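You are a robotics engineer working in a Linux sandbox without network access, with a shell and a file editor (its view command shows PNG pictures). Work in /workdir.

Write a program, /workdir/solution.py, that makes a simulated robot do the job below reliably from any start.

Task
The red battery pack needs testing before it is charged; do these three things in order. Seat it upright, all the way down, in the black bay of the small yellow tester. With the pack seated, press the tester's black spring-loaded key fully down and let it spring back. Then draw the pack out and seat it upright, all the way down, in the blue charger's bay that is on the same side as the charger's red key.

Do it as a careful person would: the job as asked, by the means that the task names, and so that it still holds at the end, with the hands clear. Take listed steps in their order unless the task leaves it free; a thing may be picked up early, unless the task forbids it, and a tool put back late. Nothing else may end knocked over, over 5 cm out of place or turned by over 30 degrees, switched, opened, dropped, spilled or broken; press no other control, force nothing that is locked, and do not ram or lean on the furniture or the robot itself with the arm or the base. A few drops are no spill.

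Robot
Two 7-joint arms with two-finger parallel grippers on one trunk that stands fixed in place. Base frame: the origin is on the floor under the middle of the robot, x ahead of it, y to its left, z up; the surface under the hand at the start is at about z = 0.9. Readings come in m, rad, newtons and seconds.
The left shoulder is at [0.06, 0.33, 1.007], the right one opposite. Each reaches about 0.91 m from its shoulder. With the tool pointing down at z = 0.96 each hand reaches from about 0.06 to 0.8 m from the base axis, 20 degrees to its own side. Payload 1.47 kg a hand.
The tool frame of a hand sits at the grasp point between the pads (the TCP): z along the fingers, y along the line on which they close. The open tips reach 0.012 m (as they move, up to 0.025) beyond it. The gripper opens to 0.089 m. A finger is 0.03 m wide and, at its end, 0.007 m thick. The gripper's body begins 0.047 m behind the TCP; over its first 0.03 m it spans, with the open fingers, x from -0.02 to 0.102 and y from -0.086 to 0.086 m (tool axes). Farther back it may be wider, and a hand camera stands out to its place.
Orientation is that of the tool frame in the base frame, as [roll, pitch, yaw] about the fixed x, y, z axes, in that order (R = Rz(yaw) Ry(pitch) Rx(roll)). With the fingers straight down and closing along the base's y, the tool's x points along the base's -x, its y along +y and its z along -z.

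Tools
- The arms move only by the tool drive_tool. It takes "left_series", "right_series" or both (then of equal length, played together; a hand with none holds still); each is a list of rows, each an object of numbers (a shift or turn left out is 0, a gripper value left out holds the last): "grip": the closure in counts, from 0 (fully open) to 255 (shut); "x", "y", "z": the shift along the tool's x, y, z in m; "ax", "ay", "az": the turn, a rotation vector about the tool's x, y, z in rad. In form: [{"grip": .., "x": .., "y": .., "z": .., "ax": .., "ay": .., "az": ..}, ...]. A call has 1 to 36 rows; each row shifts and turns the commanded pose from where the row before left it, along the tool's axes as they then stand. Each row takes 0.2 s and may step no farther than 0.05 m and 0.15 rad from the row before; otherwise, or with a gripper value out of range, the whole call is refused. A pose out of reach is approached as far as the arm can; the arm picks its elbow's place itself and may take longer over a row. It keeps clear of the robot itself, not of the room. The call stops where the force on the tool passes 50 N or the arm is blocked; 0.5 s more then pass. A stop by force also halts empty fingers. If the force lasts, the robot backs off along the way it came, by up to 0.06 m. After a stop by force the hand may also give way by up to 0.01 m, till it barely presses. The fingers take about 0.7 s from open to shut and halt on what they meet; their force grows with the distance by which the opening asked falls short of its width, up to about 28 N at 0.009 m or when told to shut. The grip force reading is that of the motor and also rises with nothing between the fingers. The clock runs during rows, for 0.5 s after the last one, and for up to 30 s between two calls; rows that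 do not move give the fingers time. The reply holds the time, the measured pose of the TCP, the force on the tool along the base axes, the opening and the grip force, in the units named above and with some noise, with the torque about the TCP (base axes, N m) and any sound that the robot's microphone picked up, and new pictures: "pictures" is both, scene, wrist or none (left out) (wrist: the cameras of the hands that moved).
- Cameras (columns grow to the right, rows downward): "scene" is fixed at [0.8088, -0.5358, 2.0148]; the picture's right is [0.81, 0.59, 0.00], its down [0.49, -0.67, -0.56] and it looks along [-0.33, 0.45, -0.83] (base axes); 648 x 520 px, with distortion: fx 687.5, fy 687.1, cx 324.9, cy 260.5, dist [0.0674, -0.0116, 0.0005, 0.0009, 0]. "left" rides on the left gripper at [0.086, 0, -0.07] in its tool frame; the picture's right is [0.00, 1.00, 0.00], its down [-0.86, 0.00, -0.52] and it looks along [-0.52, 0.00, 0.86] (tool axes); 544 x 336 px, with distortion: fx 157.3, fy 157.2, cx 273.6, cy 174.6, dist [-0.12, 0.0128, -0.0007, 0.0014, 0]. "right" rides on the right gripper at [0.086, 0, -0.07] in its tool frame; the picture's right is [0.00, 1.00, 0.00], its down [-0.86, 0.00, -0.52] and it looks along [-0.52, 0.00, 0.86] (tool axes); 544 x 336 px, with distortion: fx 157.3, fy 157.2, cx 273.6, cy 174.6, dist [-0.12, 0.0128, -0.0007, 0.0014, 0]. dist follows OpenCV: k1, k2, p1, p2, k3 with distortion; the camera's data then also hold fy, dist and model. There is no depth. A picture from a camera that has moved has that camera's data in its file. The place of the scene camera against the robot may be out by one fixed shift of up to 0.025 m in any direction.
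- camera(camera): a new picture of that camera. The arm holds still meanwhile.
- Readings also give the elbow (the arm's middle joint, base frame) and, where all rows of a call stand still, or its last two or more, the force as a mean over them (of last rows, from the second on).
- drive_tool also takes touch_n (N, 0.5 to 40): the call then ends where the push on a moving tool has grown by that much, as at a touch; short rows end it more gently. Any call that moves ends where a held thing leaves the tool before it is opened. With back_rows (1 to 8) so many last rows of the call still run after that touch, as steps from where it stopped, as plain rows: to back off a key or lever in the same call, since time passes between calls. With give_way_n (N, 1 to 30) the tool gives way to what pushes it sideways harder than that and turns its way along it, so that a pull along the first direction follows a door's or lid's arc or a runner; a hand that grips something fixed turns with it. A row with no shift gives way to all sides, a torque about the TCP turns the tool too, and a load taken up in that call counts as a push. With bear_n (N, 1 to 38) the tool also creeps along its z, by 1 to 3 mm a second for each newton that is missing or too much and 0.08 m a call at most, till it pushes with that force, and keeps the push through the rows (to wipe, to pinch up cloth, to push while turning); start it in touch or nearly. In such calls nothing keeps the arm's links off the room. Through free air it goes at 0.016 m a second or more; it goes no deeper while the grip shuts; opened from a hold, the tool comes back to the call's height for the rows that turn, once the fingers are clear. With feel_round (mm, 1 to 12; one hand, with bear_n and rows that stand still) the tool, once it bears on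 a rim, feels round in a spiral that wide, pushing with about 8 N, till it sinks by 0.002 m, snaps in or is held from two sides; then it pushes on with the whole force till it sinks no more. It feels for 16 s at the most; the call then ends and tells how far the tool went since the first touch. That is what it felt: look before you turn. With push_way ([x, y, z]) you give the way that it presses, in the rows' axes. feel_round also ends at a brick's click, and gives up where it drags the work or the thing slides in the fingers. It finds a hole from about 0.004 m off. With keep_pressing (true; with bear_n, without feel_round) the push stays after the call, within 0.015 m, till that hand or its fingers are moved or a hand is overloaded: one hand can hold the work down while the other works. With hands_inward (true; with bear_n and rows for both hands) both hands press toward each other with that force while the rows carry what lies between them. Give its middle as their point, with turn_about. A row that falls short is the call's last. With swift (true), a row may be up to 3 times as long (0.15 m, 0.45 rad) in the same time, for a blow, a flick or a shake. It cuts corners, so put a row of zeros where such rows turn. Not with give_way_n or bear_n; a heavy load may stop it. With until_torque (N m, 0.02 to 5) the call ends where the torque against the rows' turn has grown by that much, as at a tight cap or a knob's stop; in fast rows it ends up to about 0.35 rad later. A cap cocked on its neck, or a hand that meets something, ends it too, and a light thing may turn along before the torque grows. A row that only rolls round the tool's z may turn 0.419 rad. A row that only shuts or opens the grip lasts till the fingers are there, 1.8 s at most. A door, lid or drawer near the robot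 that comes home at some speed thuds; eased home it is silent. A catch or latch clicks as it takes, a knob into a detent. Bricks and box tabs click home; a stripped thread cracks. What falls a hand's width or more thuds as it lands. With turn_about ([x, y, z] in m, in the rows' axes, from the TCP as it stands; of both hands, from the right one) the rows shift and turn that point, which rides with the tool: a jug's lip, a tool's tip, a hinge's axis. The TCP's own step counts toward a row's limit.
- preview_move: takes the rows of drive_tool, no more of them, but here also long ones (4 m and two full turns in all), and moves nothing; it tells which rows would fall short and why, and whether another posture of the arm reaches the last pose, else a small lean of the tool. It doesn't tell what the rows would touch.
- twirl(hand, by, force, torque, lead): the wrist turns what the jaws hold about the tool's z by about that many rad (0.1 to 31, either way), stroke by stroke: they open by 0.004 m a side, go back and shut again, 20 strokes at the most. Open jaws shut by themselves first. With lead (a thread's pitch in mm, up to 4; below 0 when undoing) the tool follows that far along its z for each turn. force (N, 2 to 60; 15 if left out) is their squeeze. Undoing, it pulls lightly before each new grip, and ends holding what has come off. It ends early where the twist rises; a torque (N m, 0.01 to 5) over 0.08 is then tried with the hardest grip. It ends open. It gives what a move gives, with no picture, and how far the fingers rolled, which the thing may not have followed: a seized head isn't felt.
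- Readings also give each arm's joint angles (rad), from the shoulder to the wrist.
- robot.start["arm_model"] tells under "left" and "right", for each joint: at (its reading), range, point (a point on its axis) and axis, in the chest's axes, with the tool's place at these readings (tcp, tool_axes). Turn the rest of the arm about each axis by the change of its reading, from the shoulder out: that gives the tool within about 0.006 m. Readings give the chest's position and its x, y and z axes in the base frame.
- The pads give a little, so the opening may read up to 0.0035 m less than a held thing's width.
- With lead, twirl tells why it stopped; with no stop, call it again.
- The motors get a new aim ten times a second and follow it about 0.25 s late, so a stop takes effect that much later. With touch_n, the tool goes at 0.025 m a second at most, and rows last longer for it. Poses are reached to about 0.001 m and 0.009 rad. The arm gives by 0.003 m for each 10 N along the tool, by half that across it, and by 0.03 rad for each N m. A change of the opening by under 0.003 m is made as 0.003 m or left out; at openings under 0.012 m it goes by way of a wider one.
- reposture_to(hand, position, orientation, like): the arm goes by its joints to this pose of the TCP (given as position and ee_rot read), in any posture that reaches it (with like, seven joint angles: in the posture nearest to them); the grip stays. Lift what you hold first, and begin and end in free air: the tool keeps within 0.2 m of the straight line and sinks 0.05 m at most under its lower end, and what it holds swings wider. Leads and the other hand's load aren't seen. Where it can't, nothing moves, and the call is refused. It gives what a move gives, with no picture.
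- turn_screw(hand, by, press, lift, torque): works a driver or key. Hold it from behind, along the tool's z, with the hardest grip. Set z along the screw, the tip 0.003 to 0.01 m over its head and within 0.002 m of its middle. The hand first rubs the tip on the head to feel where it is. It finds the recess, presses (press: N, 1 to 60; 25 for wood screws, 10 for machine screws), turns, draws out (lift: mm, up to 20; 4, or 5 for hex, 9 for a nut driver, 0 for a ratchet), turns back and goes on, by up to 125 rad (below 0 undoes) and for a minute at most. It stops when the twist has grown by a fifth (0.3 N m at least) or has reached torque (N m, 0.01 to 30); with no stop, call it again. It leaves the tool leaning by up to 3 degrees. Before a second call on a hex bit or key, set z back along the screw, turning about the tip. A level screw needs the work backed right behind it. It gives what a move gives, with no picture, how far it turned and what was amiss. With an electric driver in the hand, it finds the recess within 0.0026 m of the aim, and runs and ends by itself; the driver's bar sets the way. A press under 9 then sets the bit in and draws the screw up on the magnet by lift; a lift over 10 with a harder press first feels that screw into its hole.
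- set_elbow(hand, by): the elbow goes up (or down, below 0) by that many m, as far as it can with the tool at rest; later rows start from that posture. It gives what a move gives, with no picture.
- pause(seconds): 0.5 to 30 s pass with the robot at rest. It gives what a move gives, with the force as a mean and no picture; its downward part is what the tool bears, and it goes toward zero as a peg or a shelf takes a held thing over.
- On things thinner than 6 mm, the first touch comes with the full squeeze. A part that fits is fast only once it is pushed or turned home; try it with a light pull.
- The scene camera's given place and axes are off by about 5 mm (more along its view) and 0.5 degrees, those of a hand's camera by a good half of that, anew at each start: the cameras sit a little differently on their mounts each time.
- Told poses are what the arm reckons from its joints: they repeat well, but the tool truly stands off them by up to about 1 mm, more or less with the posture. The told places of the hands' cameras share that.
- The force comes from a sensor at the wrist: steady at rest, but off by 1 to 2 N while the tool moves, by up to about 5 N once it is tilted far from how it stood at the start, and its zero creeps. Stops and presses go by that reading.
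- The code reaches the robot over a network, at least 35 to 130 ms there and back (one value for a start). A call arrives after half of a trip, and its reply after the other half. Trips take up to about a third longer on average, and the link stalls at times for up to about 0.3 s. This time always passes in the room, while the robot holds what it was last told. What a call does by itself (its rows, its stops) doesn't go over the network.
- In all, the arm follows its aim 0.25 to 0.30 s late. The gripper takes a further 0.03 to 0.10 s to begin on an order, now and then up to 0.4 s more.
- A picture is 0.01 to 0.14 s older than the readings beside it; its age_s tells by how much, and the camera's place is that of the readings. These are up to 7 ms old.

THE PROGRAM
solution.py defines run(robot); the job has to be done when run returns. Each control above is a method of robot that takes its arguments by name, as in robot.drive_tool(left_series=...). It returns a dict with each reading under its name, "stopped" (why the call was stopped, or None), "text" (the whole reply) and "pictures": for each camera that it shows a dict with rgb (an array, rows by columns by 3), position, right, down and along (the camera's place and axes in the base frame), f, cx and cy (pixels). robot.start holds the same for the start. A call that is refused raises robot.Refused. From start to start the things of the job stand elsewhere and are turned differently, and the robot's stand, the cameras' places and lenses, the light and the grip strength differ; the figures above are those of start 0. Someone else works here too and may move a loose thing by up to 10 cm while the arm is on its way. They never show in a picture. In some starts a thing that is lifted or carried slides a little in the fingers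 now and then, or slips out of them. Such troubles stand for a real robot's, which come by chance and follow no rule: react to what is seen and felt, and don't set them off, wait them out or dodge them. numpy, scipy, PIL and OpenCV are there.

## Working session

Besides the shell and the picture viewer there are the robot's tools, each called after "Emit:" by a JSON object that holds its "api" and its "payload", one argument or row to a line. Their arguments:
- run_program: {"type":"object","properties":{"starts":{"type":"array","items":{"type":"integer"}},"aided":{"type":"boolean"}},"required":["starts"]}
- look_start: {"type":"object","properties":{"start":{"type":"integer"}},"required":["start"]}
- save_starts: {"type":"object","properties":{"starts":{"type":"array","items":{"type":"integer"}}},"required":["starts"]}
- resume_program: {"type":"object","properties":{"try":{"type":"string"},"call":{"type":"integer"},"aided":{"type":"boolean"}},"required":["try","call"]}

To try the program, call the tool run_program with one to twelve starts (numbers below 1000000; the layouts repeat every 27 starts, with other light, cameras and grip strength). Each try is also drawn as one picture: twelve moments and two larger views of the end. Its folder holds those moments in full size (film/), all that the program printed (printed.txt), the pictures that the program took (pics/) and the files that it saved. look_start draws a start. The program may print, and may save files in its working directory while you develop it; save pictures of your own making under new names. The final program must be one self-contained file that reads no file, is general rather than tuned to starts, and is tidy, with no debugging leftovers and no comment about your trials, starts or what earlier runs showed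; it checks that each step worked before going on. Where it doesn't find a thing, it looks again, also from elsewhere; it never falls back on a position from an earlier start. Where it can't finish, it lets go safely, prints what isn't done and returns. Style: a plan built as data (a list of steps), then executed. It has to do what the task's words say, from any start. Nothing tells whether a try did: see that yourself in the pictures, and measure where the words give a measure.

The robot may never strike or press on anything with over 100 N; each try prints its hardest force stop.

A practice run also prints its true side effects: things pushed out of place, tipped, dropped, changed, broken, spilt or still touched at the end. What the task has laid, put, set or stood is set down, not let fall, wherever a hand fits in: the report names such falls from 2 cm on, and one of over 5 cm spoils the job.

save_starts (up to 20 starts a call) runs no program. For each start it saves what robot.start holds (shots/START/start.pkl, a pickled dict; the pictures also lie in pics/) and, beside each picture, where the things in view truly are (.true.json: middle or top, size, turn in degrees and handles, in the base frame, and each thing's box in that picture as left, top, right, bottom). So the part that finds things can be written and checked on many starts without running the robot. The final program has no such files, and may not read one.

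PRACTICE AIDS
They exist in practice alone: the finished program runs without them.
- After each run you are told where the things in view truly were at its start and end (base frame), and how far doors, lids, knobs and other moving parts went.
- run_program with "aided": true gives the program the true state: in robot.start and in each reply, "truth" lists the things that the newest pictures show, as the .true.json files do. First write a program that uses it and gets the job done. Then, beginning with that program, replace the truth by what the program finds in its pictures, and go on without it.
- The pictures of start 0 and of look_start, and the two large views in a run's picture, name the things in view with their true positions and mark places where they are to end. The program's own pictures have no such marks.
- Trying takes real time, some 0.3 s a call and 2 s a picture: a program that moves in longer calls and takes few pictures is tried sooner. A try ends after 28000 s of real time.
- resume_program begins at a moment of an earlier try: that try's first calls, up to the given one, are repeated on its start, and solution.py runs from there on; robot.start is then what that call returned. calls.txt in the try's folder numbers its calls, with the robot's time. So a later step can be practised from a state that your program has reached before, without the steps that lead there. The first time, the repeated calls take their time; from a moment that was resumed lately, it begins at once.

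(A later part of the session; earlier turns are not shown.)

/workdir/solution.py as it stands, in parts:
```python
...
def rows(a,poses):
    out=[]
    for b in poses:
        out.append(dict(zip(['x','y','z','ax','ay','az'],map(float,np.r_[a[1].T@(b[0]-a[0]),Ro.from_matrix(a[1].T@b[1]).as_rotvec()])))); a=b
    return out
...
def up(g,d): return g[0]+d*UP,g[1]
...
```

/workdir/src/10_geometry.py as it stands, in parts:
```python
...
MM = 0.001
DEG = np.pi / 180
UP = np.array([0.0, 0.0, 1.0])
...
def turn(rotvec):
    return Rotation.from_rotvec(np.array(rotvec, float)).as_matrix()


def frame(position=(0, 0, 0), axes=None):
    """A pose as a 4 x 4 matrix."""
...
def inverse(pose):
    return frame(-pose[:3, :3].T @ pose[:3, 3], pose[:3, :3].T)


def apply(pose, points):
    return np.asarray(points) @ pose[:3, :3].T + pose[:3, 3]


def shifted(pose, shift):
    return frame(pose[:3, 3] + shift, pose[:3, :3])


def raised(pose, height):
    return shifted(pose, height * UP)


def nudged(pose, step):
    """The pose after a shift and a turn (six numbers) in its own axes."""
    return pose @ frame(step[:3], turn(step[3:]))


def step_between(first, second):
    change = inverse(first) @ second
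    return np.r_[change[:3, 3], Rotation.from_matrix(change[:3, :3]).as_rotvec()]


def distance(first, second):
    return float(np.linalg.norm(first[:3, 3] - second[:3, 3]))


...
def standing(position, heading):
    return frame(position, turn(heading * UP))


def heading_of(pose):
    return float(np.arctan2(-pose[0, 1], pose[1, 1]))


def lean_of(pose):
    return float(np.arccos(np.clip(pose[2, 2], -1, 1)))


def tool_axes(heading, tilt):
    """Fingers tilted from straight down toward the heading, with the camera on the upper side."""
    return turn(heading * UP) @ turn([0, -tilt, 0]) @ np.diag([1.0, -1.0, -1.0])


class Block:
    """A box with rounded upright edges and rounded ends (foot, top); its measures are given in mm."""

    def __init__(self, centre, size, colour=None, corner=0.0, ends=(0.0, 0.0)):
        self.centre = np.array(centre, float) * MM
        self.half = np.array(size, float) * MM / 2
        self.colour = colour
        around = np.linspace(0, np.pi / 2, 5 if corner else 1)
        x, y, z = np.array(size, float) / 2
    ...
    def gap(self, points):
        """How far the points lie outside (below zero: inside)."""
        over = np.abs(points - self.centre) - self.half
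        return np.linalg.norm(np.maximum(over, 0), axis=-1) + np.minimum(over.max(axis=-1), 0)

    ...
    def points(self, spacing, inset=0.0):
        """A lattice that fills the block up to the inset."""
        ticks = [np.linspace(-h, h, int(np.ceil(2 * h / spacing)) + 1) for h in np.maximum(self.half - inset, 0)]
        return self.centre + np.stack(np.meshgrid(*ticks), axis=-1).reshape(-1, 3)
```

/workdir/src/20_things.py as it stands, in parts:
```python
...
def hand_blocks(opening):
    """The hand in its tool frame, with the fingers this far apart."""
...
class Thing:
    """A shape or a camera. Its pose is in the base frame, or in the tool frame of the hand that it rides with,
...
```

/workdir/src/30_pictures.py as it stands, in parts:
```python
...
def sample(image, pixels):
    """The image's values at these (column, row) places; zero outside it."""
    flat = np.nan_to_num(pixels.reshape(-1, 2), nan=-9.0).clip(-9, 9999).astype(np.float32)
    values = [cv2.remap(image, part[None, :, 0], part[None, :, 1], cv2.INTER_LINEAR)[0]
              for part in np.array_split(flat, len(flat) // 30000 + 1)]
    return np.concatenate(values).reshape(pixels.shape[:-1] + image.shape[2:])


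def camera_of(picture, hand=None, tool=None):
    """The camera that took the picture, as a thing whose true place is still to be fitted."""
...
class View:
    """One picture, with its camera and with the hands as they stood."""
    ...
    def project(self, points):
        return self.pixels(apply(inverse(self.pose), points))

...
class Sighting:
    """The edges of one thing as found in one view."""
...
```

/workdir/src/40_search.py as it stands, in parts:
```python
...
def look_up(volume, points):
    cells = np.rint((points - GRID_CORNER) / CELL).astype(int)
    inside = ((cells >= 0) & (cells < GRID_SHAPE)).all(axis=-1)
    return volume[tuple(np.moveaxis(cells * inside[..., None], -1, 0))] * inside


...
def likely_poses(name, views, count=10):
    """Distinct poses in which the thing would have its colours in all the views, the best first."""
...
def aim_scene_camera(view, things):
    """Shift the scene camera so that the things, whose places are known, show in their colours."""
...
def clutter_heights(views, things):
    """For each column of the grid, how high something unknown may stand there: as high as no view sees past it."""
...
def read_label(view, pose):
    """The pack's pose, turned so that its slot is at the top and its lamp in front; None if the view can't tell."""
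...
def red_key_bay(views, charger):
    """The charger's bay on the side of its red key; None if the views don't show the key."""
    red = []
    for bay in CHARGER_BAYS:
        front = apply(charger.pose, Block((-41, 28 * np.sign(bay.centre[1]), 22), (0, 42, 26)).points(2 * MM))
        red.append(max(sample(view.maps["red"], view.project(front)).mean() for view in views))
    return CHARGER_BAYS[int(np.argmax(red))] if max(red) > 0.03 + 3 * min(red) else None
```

```bash
cd /workdir && cat > src/00_head.py <<'E'
"""Test the red battery pack in the yellow tester, then seat it in the blue charger.

The things are found by fitting simple solid models to the cameras' pictures, and the hand cameras
are trued up on their own finger pads. PLAN, at the end, lists the steps. Each step looks before it
acts and checks its result; after a setback the pack is made safe and the step begins anew.
"""

import itertools
from collections import namedtuple

import cv2
import numpy as np
from scipy.spatial.transform import Rotation
E
python3 - <<'E'
s=open('/workdir/src/10_geometry.py').read()
s=s.replace('''def heading_of(pose):
    return float(np.arctan2(-pose[0, 1], pose[1, 1]))
''','''def heading_of(pose):
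    return float(np.arctan2(-pose[0, 1], pose[1, 1]))


def wrapped(radians):
    return (radians + np.pi) % (2 * np.pi) - np.pi
''')
s=s.replace('''def nudged(pose, step):''','''def at_least(pose, level):
    """The pose, raised to that level if it lies under it."""
    return raised(pose, max(0.0, level - pose[2, 3]))


def nudged(pose, step):''')
s=s.replace('''class Block:''','''QUARTER_TURNS = [frame(axes=np.rint(axes)) for axes in Rotation.create_group("O").as_matrix()]


class Block:''')
open('/workdir/src/10_geometry.py','w').write(s)
E
cat > src/50_arms.py <<'E'
# ---------------------------------------------------------------- moving the arms

SIDES = {"left": 1, "right": -1}
ROWS_PER_CALL = 36
FULLY_OPEN = 89 * MM


class Setback(Exception):
    """Something did not go as it should."""


def leg(start, goal, stride, sweep=0.12, swivel=None):
    """Poses on the straight way to the goal; `swivel` is the turn about the vertical, the short one by default."""
    if swivel is None:
        swivel = wrapped(heading_of(goal) - heading_of(start))
    rest = step_between(standing((0, 0, 0), swivel) @ start, goal)[3:]
    count = int(np.ceil(max(distance(start, goal) / stride, (abs(swivel) + np.linalg.norm(rest)) / sweep, 1)))
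    return [frame(start[:3, 3] + share * (goal - start)[:3, 3],
                  turn(share * swivel * UP) @ start[:3, :3] @ turn(share * rest))
            for share in np.arange(1, count + 1) / count]


def rows_along(poses):
    return [dict(zip(("x", "y", "z", "ax", "ay", "az"), map(float, step_between(first, second))))
            for first, second in zip(poses, poses[1:])]


class Arms:
    """The readings of the two arms and their moves, which raise a Setback where they don't come off."""

    def __init__(self, robot):
        self.robot = robot
        self.readings = dict(robot.start)

    def tool(self, side):
        axes = Rotation.from_euler("xyz", self.readings[f"{side}_ee_rot"]).as_matrix()
        return frame(self.readings[f"{side}_position"], axes)

    def opening(self, side):
        return self.readings[f"{side}_gripper_width"]

    def push(self, side):
        """The upward force on the tool."""
        return self.readings[f"{side}_contact_force"][2]

    def play(self, side, rows, **options):
        """Run the rows; only a touch that was asked for may end them early."""
        for first in range(0, len(rows), ROWS_PER_CALL):
            reply = self.robot.drive_tool(**{f"{side}_series": rows[first:first + ROWS_PER_CALL]}, **options)
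            self.readings.update(reply)
            if reply["stopped"] and "as much as was asked" not in reply["stopped"]:
                raise Setback(reply["stopped"])
            if reply["stopped"]:
                break
        return reply

    def route(self, side, level, goal, then=()):
        """The way up to the level and across to over the goal, if the arm can follow it and go on through `then`."""
        here = self.tool(side)
        start, end = at_least(here, level), at_least(goal, level)
        model = self.robot.start["arm_model"][side]
        wrist = self.readings[f"{side}_joint angles"][-1] * -np.sign(np.dot(model["axis"][-1], model["tool_axes"][2]))
        short = wrapped(heading_of(end) - heading_of(start))
        for swivel in sorted((short, short - np.copysign(2 * np.pi, short)), key=lambda way: abs(wrist + way)):
            sketch = [here, start, *leg(start, end, 0.15, 0.4, swivel), *then]
            if "short" not in self.robot.preview_move(**{f"{side}_series": rows_along(sketch)})["text"]:
                return [here, *leg(here, start, 20 * MM), *leg(start, end, 30 * MM, swivel=swivel)]
        return None

    def fly(self, side, level, goal, then=()):
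        """Go to over the goal, no lower than the level."""
        poses = self.route(side, level, goal, then)
        if poses is None:
            raise Setback(f"the {side} arm finds no way there")
        self.play(side, rows_along(poses))

    def move(self, side, goal, stride=20 * MM, **options):
        here = self.tool(side)
        return self.play(side, rows_along([here, *leg(here, goal, stride, 0.05)]), **options)

    def feel(self, side, goal, touch=4.0, stride=5 * MM):
        """Go straight and gently toward the goal; whether something was met on the way."""
        return bool(self.move(side, goal, stride, touch_n=touch)["stopped"])

    def settle(self, side, goal, point=(0, 0, 0)):
        """Correct the tool till this point of it stands right over where the goal has it; whether something was met."""
        for _ in range(4):
            if np.linalg.norm((apply(goal, point) - apply(self.tool(side), point))[:2]) < 0.35 * MM:
                break
            if self.feel(side, goal, stride=2 * MM):
                return True
        return False

    def grip(self, side, opening):
        self.play(side, [{"grip": int(np.clip(255 * (1 - opening / FULLY_OPEN), 0, 255))}])
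E
cat > src/60_grasps.py <<'E'
# ---------------------------------------------------------------- grasps and resting places

PAD_MIDDLE = 5 * MM          # along the fingers from the TCP
PAD_HALF = np.array([15.5, 20]) * MM
GRIP_DEPTH = 12 * MM         # of the pads' middle under the pack's top
FINGER_ROOM = 8 * MM         # between each open pad and the pack
STEEPEST = 62 * DEG          # the most that the fingers lean from straight down

Grasp = namedtuple("Grasp", "tool width")   # the tool's pose in the pack's frame, and the width between the pads


def half_size(attitude):
    """The pack's half measures along the axes of an attitude (one of QUARTER_TURNS, in the pack's frame)."""
    return np.abs(attitude[:3, :3]).T @ PACK.half


def grasp_of(attitude, tilt, ahead=0.0):
    """The grasp from above, for a pack that has the attitude's z upward, closing along the attitude's y."""
    half, axes = half_size(attitude), tool_axes(0, tilt)
    pad_drop = PAD_HALF @ np.abs(axes[2, [0, 2]])
    middle = np.array([ahead, 0, max(half[2] - GRIP_DEPTH, pad_drop + 5 * MM - half[2])])
    return Grasp(attitude @ frame(middle - PAD_MIDDLE * axes[:, 2], axes), 2 * half[1])


def held_pack(side, in_tool):
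    """The pack as it lies once the pads have squared and centred it."""
    closing = np.abs(in_tool[1, :3]).argmax()
    axis = in_tool[:3, closing] * np.sign(in_tool[1, closing])
    pose = frame(in_tool[:3, 3] * (1, 0, 1), turn(np.cross(axis, (0, 1, 0))) @ in_tool[:3, :3])
    along = np.arange(3) == closing
    return Thing([PACK], pose, np.r_[np.where(along, 0.3, (5, 5, 20)), np.where(along, 3, 0.3)], side)


def resting_attitudes(tool_in_pack):
    """The ways in which a pack so held can be set down, upright first and never on its head."""
    def lean(attitude):
        return np.pi - lean_of(inverse(attitude) @ tool_in_pack)

    ways = [attitude for attitude in QUARTER_TURNS
            if (inverse(attitude) @ tool_in_pack)[1, 1] < -0.9 and attitude[2, 2] >= 0 and lean(attitude) < STEEPEST]
    return sorted(ways, key=lambda attitude: (-attitude[2, 2], lean(attitude)))


def rescue_grasps(pose):
    """Grasps for a pack in any pose: first those with which it can be stood up at once."""
    highest = max((pose @ attitude)[2, 2] for attitude in QUARTER_TURNS)
    ranked = []
    for attitude in (a for a in QUARTER_TURNS if (pose @ a)[2, 2] > highest - 1e-6):
        reach = half_size(attitude)[0] - 18 * MM
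        for tilt, ahead in itertools.product((-45, -35, -20, 0, 20, 35, 50), {0.0, max(reach, 0), min(-reach, 0)}):
            grasp = grasp_of(attitude, tilt * DEG, ahead)
            for rest in resting_attitudes(grasp.tool):
                hand = hand_points(inverse(rest) @ grasp.tool, grasp.width)
                if hand[:, 2].min() > 4 * MM - half_size(rest)[2]:
                    effort = -10 * rest[2, 2] + abs(tilt - 20) / 100 + 20 * abs(ahead) + 20 * abs(grasp.width - 0.03)
                    ranked.append((effort, grasp))
                    break
    return [grasp for _, grasp in sorted(ranked, key=lambda entry: entry[0])]


def hand_points(tool, opening):
    return apply(tool, np.vstack([block.points(12 * MM) for block in hand_blocks(opening)]))


def clearance(points, things, heights):
    """The least gap between the points and the known things, or what may stand on the bench."""
    ground = look_up(heights[..., None].repeat(GRID_SHAPE[2], 2), points * (1, 1, 0) + GRID_CORNER * UP)
    gaps = [(points[:, 2] - np.maximum(ground, BENCH_Z)).min()]
    gaps += [block.gap(apply(inverse(thing.pose), points)).min() for thing in things for block in thing.blocks]
    return min(gaps)


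def bare_spots(views, near):
    """Places on the bench with nothing round them, the nearest to a point first."""
    spots = GRID[30:100:5, 50:171:5, 0].reshape(-1, 3) - CELL / 2 * UP
    patch = Block((0, 0, 0), (90, 90, 0)).points(3 * MM)
    bare = np.max([np.percentile(sample(view.maps["bench"], view.project(spots[:, None] + patch)), 1, axis=1)
                   for view in views], axis=0)
    spots = spots[bare > 0.5]
    return spots[np.argsort(np.linalg.norm(spots - near, axis=1))]
E
cat > src/70_eyes.py <<'E'
# ---------------------------------------------------------------- keeping track of the things

SURE = 0.55   # the least agreement with the pictures at which a pose is believed


def seat_in(device, bay):
    """The pose of the pack when it is all the way down in this bay."""
    return device.pose @ frame(bay.centre + (bay.half[2] - BAY_DEPTH + PACK.half[2]) * UP)


class Eyes:
    """Takes pictures and keeps the poses of the cameras and the things in step with them."""

    def __init__(self, arms):
        self.arms = arms
        pictures = arms.robot.start["pictures"]
        self.cameras = {side: camera_of(pictures[side], side, arms.tool(side)) for side in SIDES}
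        self.cameras["scene"] = camera_of(pictures["scene"])
        self.first_views = self.views_of(pictures)
        self.things = {}

    def views_of(self, pictures):
        tools = {side: self.arms.tool(side) for side in SIDES}
        openings = {side: self.arms.opening(side) for side in SIDES}
        return [View(pictures[name], camera, tools, openings)
                for name, camera in self.cameras.items() if name in pictures]

    def look(self, side, scene=False):
        """The view of this hand's camera once the arm is at rest, and after it that of the scene camera."""
        reply = self.arms.play(side, [{}, {}], pictures="both" if scene else "wrist")
        return self.views_of({name: reply["pictures"][name] for name in [side] + ["scene"] * scene})

    def sightings(self, name, thing, views):
        others = [other for key, other in self.things.items() if key != name]
        return [Sighting(view, thing, others + ([] if thing.hand and thing.hand == view.camera.hand else view.hands))
                for view in views]

    def true_up_on_pads(self, view):
        """Fit a hand camera to the open pads in its view."""
        side = view.camera.hand
        pads = Sighting(view, Thing(OPEN_PADS, frame(), hand=side), [Thing(PAD_BACKS, frame(), hand=side)])
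        if fit([pads], [view.camera], (14, 10, 6, 3, 2)) < SURE:
            view.camera.pose = view.camera.guess
            raise Setback(f"the {side} camera does not show its fingers clearly")
        return pads

    def true_up_on_things(self, views, pads):
        """Fit the cameras and the things together; the scene camera is first aimed at the things."""
        def all_sightings(some):
            return [sighting for name, thing in self.things.items() for sighting in self.sightings(name, thing, some)]

        scenes = [view for view in views if not view.camera.hand]
        aim_scene_camera(scenes[0], self.things.values())
        fit(all_sightings(scenes), [self.cameras["scene"]], (4, 3, 2))
        fit(pads + all_sightings(views), [*self.cameras.values(), *self.things.values()], (3, 2, 2))

    def seats(self):
        return [seat_in(self.things[name], bay) for name, bays in (("tester", [TESTER_BAY]), ("charger", CHARGER_BAYS))
                if name in self.things for bay in bays]

    def search(self, name, views):
        """Find the thing anywhere on the bench; whether it was."""
        poses = likely_poses(name, views, 12 if name == "pack" else 5) + (self.seats() if name == "pack" else [])
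        trials = [Thing(SHAPES[name], pose, FREE if name == "pack" else RESTING) for pose in poses]
        scores = [fit(self.sightings(name, trial, views), [trial], (5, 4, 3, 2)) for trial in trials]
        if max(scores, default=0) < SURE:
            return False
        self.things[name] = trials[int(np.argmax(scores))]
        if name == "pack":
            self.assume_pack(self.things[name].pose)
            self.track(name, views)
        return True

    def assume_pack(self, pose):
        """Take the free pack to be about there; if that is on end on the bench or in a bay, it stands true."""
        end = np.diag([1.0, np.sign(pose[2, 2]), np.sign(pose[2, 2]), 1.0])
        levels = [BENCH_Z + PACK.half[2]] + [seat[2, 3] for seat in self.seats() if distance(seat, pose) < 8 * MM]
        if abs(pose[2, 2]) > np.cos(9 * DEG) and abs(pose[2, 3] - levels[-1]) < 6 * MM:
            upright = standing([*pose[:2, 3], levels[-1]], heading_of(pose @ end))
            self.things["pack"] = Thing([PACK], upright @ end, RESTING)
        else:
            self.things["pack"] = Thing([PACK], pose, (5, 5, 5, 3, 3, 3))

    def track(self, name, views):
        """Refine the pose of a thing that is still about where it was; whether it is."""
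        thing = self.things[name]
        before = thing.pose
        if fit(self.sightings(name, thing, views), [thing], (6, 4, 3, 2)) < SURE:
            thing.pose = before
            return False
        return True

    def track_held(self, views):
        """Find how the pack now lies between the pads, where it may have slid down; whether it shows clearly."""
        pack = self.things["pack"]
        down = -views[0].tools[pack.hand][2, :3]
        trials = [Thing([PACK], pack.guess, pack.spread / np.repeat([MM, DEG], 3), pack.hand) for _ in range(4)]
        scores = []
        for index, trial in enumerate(trials):
            trial.pose = shifted(pack.guess, 8 * MM * index * down)
            scores.append(fit(self.sightings("pack", trial, views), [trial], (6, 4, 3, 2)) - 0.02 * index)
        if max(scores) >= 0.45:
            pack.pose = trials[int(np.argmax(scores))].pose
        return max(scores) >= 0.45
E
cat > src/80_worker.py <<'E'
# ---------------------------------------------------------------- the skills

TRAVEL_Z = 1.065   # the TCP crosses the bench no lower than this
CARRY_Z = 1.005    # and what it holds no lower than this
LOOK_Z = 1.01      # the TCP's height for a close look with the fingers straight down
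SURVEY_PLACES = ((0.48, 0.15, 1.12), (0.38, 0.22, 1.14), (0.58, 0.12, 1.15))
PARKING_PLACE = (0.30, 0.42, 1.18)
SEATING_TILTS = (25, 35, 46, 54)
PROBES = ((0, 0), (0, 0), (2.2, 0), (-2.2, 0), (4.4, 0), (-4.4, 0), (0, 2), (0, -2))   # mm, to find a missed bay
PAD_CORNER = np.array([-13.5, 0, 25]) * MM   # the point of the shut fingers that presses the key
KEY_FORCE = 9.0                              # N, well over what the key's spring takes


class Worker:
    """The skills that the plan is made of."""

    def __init__(self, robot):
        self.arms = Arms(robot)
        self.eyes = Eyes(self.arms)
        self.things = self.eyes.things
        self.side = "left"
        self.bays = {"tester": TESTER_BAY}
        self.views = []           # those that show the bench as it now is
        self.trued_up = False

    # -- getting about

    def holding(self):
        return "pack" in self.things and self.things["pack"].hand is not None

    def level(self):
        """The height at which the working hand clears everything, with what it holds."""
        if not self.holding():
            return TRAVEL_Z
        return max(TRAVEL_Z, CARRY_Z + np.linalg.norm(apply(self.things["pack"].pose, PACK.vertices), axis=1).max())

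    def reaches(self, *poses):
        return self.arms.route(self.side, self.level(), poses[0], poses) is not None

    def fly(self, goal, *then):
        self.arms.fly(self.side, self.level(), goal, then)

    def rise(self):
        self.arms.move(self.side, at_least(self.arms.tool(self.side), self.level()))

    def withdraw(self, side, place, tilt):
        """Take an empty hand to a place on its own side, if need be by a change of posture."""
        goal = frame(np.array(place) * (1, SIDES[side], 1), tool_axes(0, tilt))
        if distance(self.arms.tool(side), goal) < 10 * MM:
            return
        try:
            self.arms.fly(side, TRAVEL_Z + 40 * MM, goal)
        except Setback:
            self.arms.move(side, at_least(self.arms.tool(side), TRAVEL_Z + 0.1))
            self.arms.reposture(side, at_least(goal, TRAVEL_Z + 0.1))

    def use(self, side):
        """Make this the working hand, with the other out of its way."""
        self.side = side
        self.withdraw(next(other for other in SIDES if other != side), PARKING_PLACE, 0)

    def sides_for(self, *poses):
        return sorted(SIDES, key=lambda side: -SIDES[side] * sum(pose[1, 3] for pose in poses))

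    # -- looking

    def survey(self):
        """Find the tester, the charger and the pack, from other places too where one doesn't show."""
        self.things.clear()
        self.views = [] if self.trued_up else self.eyes.first_views[:]
        for place in SURVEY_PLACES:
            order = sorted(SIDES, key=lambda side: side != self.side)
            for side in order:
                self.withdraw(side, place, 30 * DEG)
                self.arms.grip(side, FULLY_OPEN)
            fresh = self.eyes.look(order[0]) + self.eyes.look(order[1], scene=True)
            self.views += fresh
            pads = [] if self.trued_up else [self.eyes.true_up_on_pads(view) for view in fresh[:2]]
            views = [view for view in self.views if self.trued_up or view.camera.hand]
            if all([name in self.things or self.eyes.search(name, views) for name in ("tester", "charger", "pack")]):
                self.bays["charger"] = self.bays.get("charger") or red_key_bay(views, self.things["charger"])
                if self.bays["charger"]:
                    if not self.trued_up:
                        self.eyes.true_up_on_things(self.views, pads)
                        self.trued_up = True
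                    return
        missing = [name for name in SHAPES if name not in self.things]
        raise Setback(f"the {missing[0]} is not to be seen" if missing else "the charger's red key is not to be seen")

    def look_at(self, name, scene=False):
        """Take a new look at a free thing, which has to be about where it was."""
        views = self.eyes.look(self.side, scene)
        if not self.eyes.track(name, views):
            raise Setback(f"the {name} is no longer where it was")
        return views

    def study_pack(self):
        """Look at the pack's label from close by, to learn its top and its poles."""
        pose = self.things["pack"].pose
        faces = sorted((pose[:3, 0], -pose[:3, 0]), key=lambda normal: -normal @ (0.3, 0, 1))
        top = max(LOOK_Z, apply(pose, PACK.vertices)[:, 2].max() + 45 * MM)
        for tilt, normal in itertools.product((0, 30 * DEG), faces):
            heading = np.arctan2(normal[1], normal[0] + 0.1)
            goal = frame([*pose[:2, 3], top], tool_axes(heading, tilt))
            if normal[2] > -0.5 and self.reaches(goal):
                self.fly(goal, goal)
                self.arms.feel(self.side, goal)
                views = self.eyes.look(self.side, scene=True)
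                self.views += views
                if not self.things["pack"].spread[2] < MM:
                    self.eyes.search("pack", self.views)
                if not self.eyes.track("pack", views[:1]):
                    raise Setback("the pack is no longer where it was")
                pose = read_label(views[0], self.things["pack"].pose)
                if pose is not None:
                    self.eyes.assume_pack(pose)
                    return
                pose = self.things["pack"].pose
        raise Setback("the pack's label can't be read")

    def seat_of(self, name):
        return seat_in(self.things[name], self.bays[name])

    def is_seated(self, name):
        pack, seat = self.things["pack"], self.seat_of(name)
        return not pack.hand and distance(pack.pose, seat) < 5 * MM and abs(pack.pose[2, 2]) > np.cos(5 * DEG)

    # -- handling the pack

    def has_room(self, tool, opening, heights):
        things = [thing for thing in self.things.values() if not thing.hand]
        return clearance(hand_points(tool, opening), things, heights) > 2 * MM

    def can_take(self, grasp, heights):
        tool = self.things["pack"].pose @ grasp.tool
        return self.has_room(tool, grasp.width + 2 * FINGER_ROOM, heights) and self.reaches(at_least(tool, TRAVEL_Z), tool)

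    def take(self, grasp):
        """Grip the pack and lift it clear."""
        def tool():
            return self.things["pack"].pose @ grasp.tool

        self.fly(tool(), tool())
        self.arms.grip(self.side, grasp.width + 2 * FINGER_ROOM)
        self.look_at("pack")
        self.arms.move(self.side, at_least(tool(), self.arms.tool(self.side)[2, 3]))
        self.arms.feel(self.side, tool())
        if distance(self.arms.tool(self.side), tool()) > 7 * MM:
            raise Setback("the fingers met something on the way down to the pack")
        self.look_at("pack")
        self.arms.settle(self.side, at_least(tool(), self.arms.tool(self.side)[2, 3] - 2 * MM))
        self.arms.grip(self.side, 0)
        if abs(self.arms.opening(self.side) - grasp.width) > 4 * MM:
            self.arms.grip(self.side, grasp.width + 2 * FINGER_ROOM)
            raise Setback("the fingers did not close on the pack")
        self.things["pack"] = held_pack(self.side, inverse(self.arms.tool(self.side)) @ self.things["pack"].pose)
        self.rise()
        self.look_at_hold()

    def look_at_hold(self, scene=False):
        """Check that the pack is still in the hand, and see how it lies there."""
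        views = self.eyes.look(self.side, scene)
        if self.arms.opening(self.side) < 12 * MM:
            raise Setback("the pack has slipped out")
        self.eyes.track_held(views)
        return views

    def release(self):
        pose = self.arms.tool(self.side) @ self.things["pack"].pose
        self.arms.grip(self.side, self.arms.opening(self.side) + 2 * FINGER_ROOM)
        self.eyes.assume_pack(pose)
        self.rise()

    def set_down(self):
        """Put the held pack on a bare spot of the bench, upright if the grasp allows it."""
        self.rise()
        views = self.views + self.look_at_hold(scene=True)
        heights = clutter_heights(views, [thing for thing in self.things.values() if not thing.hand])
        in_tool = self.things["pack"].pose
        spots = bare_spots(views, self.arms.tool(self.side)[:3, 3] * (0.8, 1, 1) + (0, 0.05 * SIDES[self.side], 0))
        for attitude, spot in itertools.product(resting_attitudes(inverse(in_tool)), spots[:24:3]):
            poses = [standing(spot + half_size(attitude)[2] * UP, heading * DEG) @ inverse(attitude)
                     for heading in range(0, 360, 45)]
            for pose in sorted(poses, key=lambda p: -min(p[0, 0], (p @ inverse(in_tool))[0, 2] + 0.3)):
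                tool = pose @ inverse(in_tool)
                if (self.has_room(tool, self.arms.opening(self.side) + 2 * FINGER_ROOM, heights)
                        and self.reaches(at_least(tool, self.level()), tool)):
                    self.fly(tool, tool)
                    self.look_at_hold()
                    if not self.arms.feel(self.side, raised(tool, 8 * MM)):
                        self.arms.feel(self.side, raised(tool, -10 * MM), stride=2 * MM)
                    self.release()
                    return
        raise Setback("there is no spot within reach for the pack")

    def fetch(self, name):
        """Take the pack so that it can go into this device's bay. A fallen or ill-placed pack is first stood well."""
        in_tester = self.is_seated("tester")
        sides = self.sides_for(self.things["pack"].pose, self.seat_of(name))
        if not (in_tester and self.things["pack"].pose[:3, 0] @ self.things["tester"].pose[:3, 0] > 0 and self.labelled):
            self.use(sides[0])
            self.study_pack()
        heights = clutter_heights(self.views, self.things.values())
        if lean_of(self.things["pack"].pose) < 20 * DEG:
            for side in sides:
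                self.use(side)
                for grasp in (grasp_of(frame(), tilt * DEG) for tilt in SEATING_TILTS):
                    seated = self.seat_of(name) @ grasp.tool
                    farthest = shifted(at_least(seated, TRAVEL_Z + 20 * MM), (10 * MM, 0, 0))
                    if self.reaches(farthest, seated) and self.can_take(grasp, heights):
                        self.take(grasp)
                        return
        grasps = rescue_grasps(self.things["pack"].pose)
        for side in self.sides_for(self.things["pack"].pose):
            self.use(side)
            for grasp in grasps:
                if self.can_take(grasp, heights):
                    self.take(grasp)
                    self.set_down()
                    raise Setback("the pack had to be stood up anew")
        raise Setback("the hands can't get at the pack")

    def insert(self, name):
        """Lower the held pack into the device's bay till it meets the floor."""
        def tool(height, aside=(0, 0)):
            return self.seat_of(name) @ frame([*np.array(aside) * MM, height]) @ inverse(self.things["pack"].pose)

        def height():
            return (self.arms.tool(self.side) @ self.things["pack"].pose)[2, 3] - self.seat_of(name)[2, 3]

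        def look():
            views = self.look_at_hold(scene=True)
            if not (self.eyes.track(name, views[:1]) or self.eyes.search(name, views)):
                raise Setback(f"the {name} is no longer to be seen")

        for aside in ((-60, 0), (0, 0), (0, 0), (0, 0)):
            self.fly(tool(0, aside), tool(0) if aside == (0, 0) else at_least(tool(0), self.level()))
            look()
            if np.linalg.norm((self.arms.tool(self.side) - tool(0))[:2, 3]) < 8 * MM:
                break
        foot = apply(self.things["pack"].pose, -PACK.half[2] * UP)
        self.arms.feel(self.side, tool(BAY_DEPTH + 12 * MM))
        for aside in PROBES:
            if height() < BAY_DEPTH + 8 * MM:
                self.arms.move(self.side, raised(self.arms.tool(self.side), BAY_DEPTH + 10 * MM - height()))
            look()
            above = tool(BAY_DEPTH + 5 * MM, aside)
            if self.arms.feel(self.side, above, stride=2 * MM) or self.arms.settle(self.side, above, foot):
                continue
            for touch in (3.5, 7.0):
                met = self.arms.feel(self.side, raised(self.arms.tool(self.side), -height() - 8 * MM), touch, 2 * MM)
                if height() < 3 * MM and met:
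                    return
                if height() > BAY_DEPTH - 3 * MM:
                    break
        raise Setback(f"the pack does not go down in the {name}'s bay")

    def check_seated(self, name):
        """Look from above whether the free pack stands upright and all the way down in the device's bay."""
        views = self.look_at(name)
        self.things["pack"] = Thing([PACK], self.things["pack"].pose, (10, 10, 10, 1, 1, 10))
        if not (self.eyes.track("pack", views) and self.is_seated(name)):
            raise Setback(f"the pack is not seated in the {name}")
        self.eyes.assume_pack(self.things["pack"].pose)

    # -- the steps

    def seat(self, name):
        if not self.is_seated(name):
            self.fetch(name)
            self.insert(name)
            self.release()
            self.check_seated(name)

    def press_key(self):
        """Press the tester's key with a corner of the shut fingers till it clicks and stops, and let it up."""
        def tool(heading, tilt):
            top = TESTER_KEY.centre + TESTER_KEY.half[2] * UP
            return self.things["tester"].pose @ frame(top, tool_axes(heading * DEG, tilt * DEG)) @ frame(-PAD_CORNER)

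        self.seat("tester")
        for side, way in itertools.product(self.sides_for(self.seat_of("tester"), self.arms.tool(self.side)),
                                           ((-15, 30), (-15, 45), (90, 30))):
            self.use(side)
            if self.reaches(at_least(tool(*way), TRAVEL_Z), tool(*way)):
                break
        self.fly(tool(*way), tool(*way))
        self.arms.grip(self.side, 0)
        self.check_seated("tester")
        above = raised(tool(*way), 6 * MM)
        self.arms.move(self.side, at_least(above, self.arms.tool(self.side)[2, 3]))
        if self.arms.feel(self.side, above) or self.arms.settle(self.side, above, PAD_CORNER):
            raise Setback("the fingers met something on the way down to the key")
        rest = self.arms.push(self.side)
        sounds = [self.arms.move(self.side, raised(above, -16 * MM), 2 * MM, touch_n=5).get("heard")]
        for _ in range(6):
            if self.arms.push(self.side) - rest < KEY_FORCE:
                sounds.append(self.arms.move(self.side, raised(self.arms.tool(self.side), -3 * MM), 1.5 * MM).get("heard"))
        down = "click" in str(sounds) and self.arms.push(self.side) - rest >= KEY_FORCE
        self.arms.move(self.side, raised(self.arms.tool(self.side), 20 * MM), 4 * MM)
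        self.rise()
        if not down:
            raise Setback("the key did not go fully down")
        self.check_seated("tester")

    def clear_hands(self):
        """Set down what is held, and take the working hand up and away."""
        self.arms.play(self.side, [{}])
        if self.holding() and self.arms.opening(self.side) > 12 * MM:
            self.set_down()
        self.things.pop("pack", None)
        self.rise()
        self.withdraw(self.side, SURVEY_PLACES[0], 30 * DEG)
E
cat > src/90_plan.py <<'E'
# ---------------------------------------------------------------- the plan

Step = namedtuple("Step", "words skill arguments")

PLAN = [
    Step("find the pack, the tester and the charger", Worker.survey, ()),
    Step("seat the pack in the tester", Worker.seat, ("tester",)),
    Step("press the tester's key", Worker.press_key, ()),
    Step("seat the pack in the charger, on the side of its red key", Worker.seat, ("charger",)),
    Step("clear the hands", Worker.clear_hands, ()),
]
ATTEMPTS = 10


def carry_out(step, worker, robot):
    """Do the step; after a setback clear the hands, look again and begin it anew. Whether it was done."""
    for attempt in range(ATTEMPTS):
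        try:
            if attempt:
                worker.clear_hands()
                worker.survey()
            step.skill(worker, *step.arguments)
            return True
        except (Setback, robot.Refused) as setback:
            print(f"Setback ({step.words}): {setback}")
    return False


def run(robot):
    worker = Worker(robot)
    for index, step in enumerate(PLAN):
        if not carry_out(step, worker, robot):
            worker.clear_hands()
            print("Not done: " + "; ".join(left.words for left in PLAN[index:]))
            return
    print("Done: the pack is tested and seated in the charger.")
E
python3 - <<'E'
s=open('/workdir/src/50_arms.py').read()
s=s.replace('''    def move(self, side''','''    def reposture(self, side, goal):
        orientation = Rotation.from_matrix(goal[:3, :3]).as_euler("xyz")
        self.readings.update(self.robot.reposture_to(hand=side, position=goal[:3, 3].tolist(),
                                                     orientation=orientation.tolist()))

    def move(self, side''')
open('/workdir/src/50_arms.py','w').write(s)
s=open('/workdir/src/80_worker.py').read()
s=s.replace('''        in_tester = self.is_seated("tester")
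''','').replace('''        if not (in_tester and self.things["pack"].pose[:3, 0] @ self.things["tester"].pose[:3, 0] > 0 and self.labelled):
''','''        if self.is_seated("tester"):
            self.eyes.assume_pack(self.seat_of("tester"))
        else:
''')
open('/workdir/src/80_worker.py','w').write(s)
E
cat > dev/tail.py <<'E'


# ---- development recorder (not part of the final program)
import pickle as _pickle, time as _time, traceback as _tb, sys as _sys
_TEST = globals().get('_TEST', {})
class _Rec:
    def __init__(s, robot):
        s.r, s.start, s.Refused, s.log = robot, robot.start, robot.Refused, [('start', {}, robot.start, '')]
        s.f = open('notes.txt', 'w'); s.worker = None; s.t = 0
    def note(s, *a): print(f'[{len(s.log)} {s.t}]', *a, file=s.f, flush=True)
    def __getattr__(s, name):
        def call(**kw):
            fr = _sys._getframe(1); names = []
            while fr: names.append(fr.f_code.co_name); fr = fr.f_back
            where = '>'.join(n for n in names[:names.index('carry_out') if 'carry_out' in names else 4][::-1] if n not in ('play', '<genexpr>', '<listcomp>'))
            if _TEST.get('hook'): kw = _TEST['hook'](s, name, where, kw) or kw
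            try: rep = getattr(s.r, name)(**kw)
            except s.Refused as e:
                s.log.append((name, kw, str(e), where)); s.note(where, 'REFUSED', e); raise
            s.log.append((name, kw, rep, where)); s.t = rep.get('time', s.t)
            if name == 'preview_move':
                if 'short' in rep['text']: s.note(where, rep['text'][:170])
            else:
                h = 'left' if 'left_series' in kw or kw.get('hand') == 'left' else 'right'
                s.note(where, h[0], np.round(np.array(rep[h + '_position']) * 1000, 1), 'F', rep[h + '_contact_force'], 'w', rep[h + '_gripper_width'], 'q7', rep[h + '_joint angles'][6], rep.get('heard') or '', (rep['stopped'] or '')[:70])
            return rep
        return call
_run, _fit = run, fit
def run(robot):
    rec = _Rec(robot)
    def spy(name):
        f = getattr(Eyes, name)
        def g(self, *a):
            rec.worker = self; del best[:]
            out = f(self, *a); n = a[0] if isinstance(a[0], str) else 'pack'; t = self.things.get(n)
            if t is not None:
                p = self.arms.tool(t.hand) @ t.pose if t.hand else t.pose
                tr = [x for x in rec.log[-1][2].get('truth', []) if x['name'] == 'battery pack' and np.linalg.norm(np.array(x['centre']) - p[:3, 3]) < 0.04] if n == 'pack' else []
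                rec.note('   ', name, n, out, np.round(sorted(best)[::-1][:3], 2), np.round(p[:3, 3] * 1000, 1), round(heading_of(p) / DEG, 1), 'lean', round(lean_of(p) / DEG, 1), 'slid ' + str(np.round(step_between(t.guess, t.pose)[[0, 2, 4]] / [MM, MM, DEG], 1)) if t.hand else '', *[('TRUE', x['centre'], x['yaw'], x['tilt']) for x in tr])
            else: rec.note('   ', name, n, out, np.round(sorted(best)[::-1][:3], 2))
            return out
        setattr(Eyes, name, g)
    best = []
    def fit2(*a): best.append(_fit(*a)); return best[-1]
    globals()['fit'] = fit2
    for n in ('search', 'track', 'track_held'): spy(n)
    try: _run(rec)
    except Exception: rec.note(_tb.format_exc()); print('CRASH', _tb.format_exc()[-400:])
    finally: _pickle.dump(rec.log, open('log2.pkl', 'wb'))
E
cat > build.sh <<'E'
#!/bin/bash
# build.sh [dev [hookfile]] : concatenates src into solution.py
cd /workdir
python3 - "$@" <<'P'
import glob,sys
parts=[open(f).read().strip('\n') for f in sorted(glob.glob('src/*.py'))]
s=parts[0]+'\n\n'+'\n\n\n'.join(parts[1:])+'\n'
if len(sys.argv)>2: s+=open(sys.argv[2]).read()
if len(sys.argv)>1: s+=open('dev/tail.py').read()
compile(s,'solution.py','exec'); open('solution.py','w').write(s); print(len(s.splitlines()),'lines')
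P
E
chmod +x build.sh; ./build.sh dev; python3 -m pyflakes solution.py 2>&1 | head
```

```text
1179 lines
python3.13: No module named pyflakes
```

Emit:
{"api": "run_program", "payload": {
  "starts": [0],
  "aided": true
}}

```text
start 0: the program ran to its end; ended at 210 s after 143 calls; force stops 0; side effects: none; picture: runs/008_start0/film.png
truly, at the start (base frame, m): battery pack middle [0.34, -0.106, 0.932], turned 127.0 degrees; tester bay top [0.579, 0.062, 0.937], turned -90.0 degrees; test key middle [0.547, 0.028, 0.935], slid to -0.0 (shut 0.0, open 0.002); charger right bay top [0.728, 0.029, 0.947], turned -90.0 degrees; insulating tape middle [0.475, 0.05, 0.909], turned -90.0 degrees; soldering iron cord middle [0.546, 0.211, 0.906]; battery tester middle [0.565, 0.05, 0.929], turned -90.0 degrees; battery pack middle [0.4, -0.17, 0.932], turned -90.0 degrees; knurled shaft cap middle [0.515, -0.075, 0.942], turned -90.0 degrees; brushless motor middle [0.515, -0.075, 0.922], turned -90.0 degrees; knurled shaft cap middle [0.495, -0.135, 0.942], turned -90.0 degrees; nail brush middle [0.475, 0.42, 0.917], turned -86.0 degrees; temperature dial middle [0.679, 0.202, 0.929], turned to 90.0 degrees (shut 0.0, open 270.0); brushless motor middle [0.495, -0.135, 0.922], turned -90.0 degrees; circuit board middle [0.57, 0.365, 0.905], turned -96.0 degrees; soldering iron middle [0.706, 0.285, 0.936], turned -90.0 degrees
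truly, at the end (base frame, m): battery pack middle [0.729, 0.03, 0.979], turned -89.0 degrees; tester bay top [0.579, 0.062, 0.937], turned -90.0 degrees; test key middle [0.547, 0.028, 0.935], slid to -0.0 (shut 0.0, open 0.002); charger right bay top [0.728, 0.029, 0.947], turned -90.0 degrees; soldering iron cord middle [0.546, 0.211, 0.906]; insulating tape middle [0.475, 0.05, 0.909], turned -90.0 degrees; battery tester middle [0.565, 0.05, 0.929], turned -90.0 degrees; temperature dial middle [0.679, 0.202, 0.929], turned to 90.0 degrees (shut 0.0, open 270.0); knurled shaft cap middle [0.515, -0.075, 0.942], turned -90.0 degrees; brushless motor middle [0.515, -0.075, 0.922], turned -90.0 degrees; soldering iron middle [0.706, 0.285, 0.936], turned -90.0 degrees; circuit board middle [0.57, 0.365, 0.905], turned -96.0 degrees; soldering station middle [0.75, 0.18, 0.943], turned -90.0 degrees; battery charger middle [0.72, 0.055, 0.934], turned -90.0 degrees; nail brush middle [0.475, 0.42, 0.917], turned -86.0 degrees; foam wrist rest middle [0.494, -0.496, 0.913]
truly, parts that move: test key slides from 0 (shut) to 2 (open) mm: -0 at the start, -0 to 2 on the way, -0 at the end; temperature dial turns from 0 (shut) to 270 (open) degrees: 90 at the start, 90 to 90 on the way, 90 at the end; charger power key slides from 0 (shut) to 2 (open) mm: -0 at the start, -0 to -0 on the way, -0 at the end; soldering station power key slides from 0 (shut) to 2 (open) mm: -0 at the start, -0 to -0 on the way, -0 at the end; front sensor cable third length turns from 0 (shut) to 100 (open) degrees: -0 at the start, -0 to -0 on the way, -0 at the end; black jumper wire fourth length turns from 0 (shut) to 100 (open) degrees: 0 at the start, 0 to 0 on the way, 0 at the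 end; red jumper wire third length turns from 0 (shut) to 100 (open) degrees: -0.1 at the start, -0.1 to -0.1 on the way, -0.1 at the end
Setback (press the tester's key): the pack is not seated in the tester
Setback (press the tester's key): the pack is not seated in the tester
Done: the pack is tested and seated in the charger.
```

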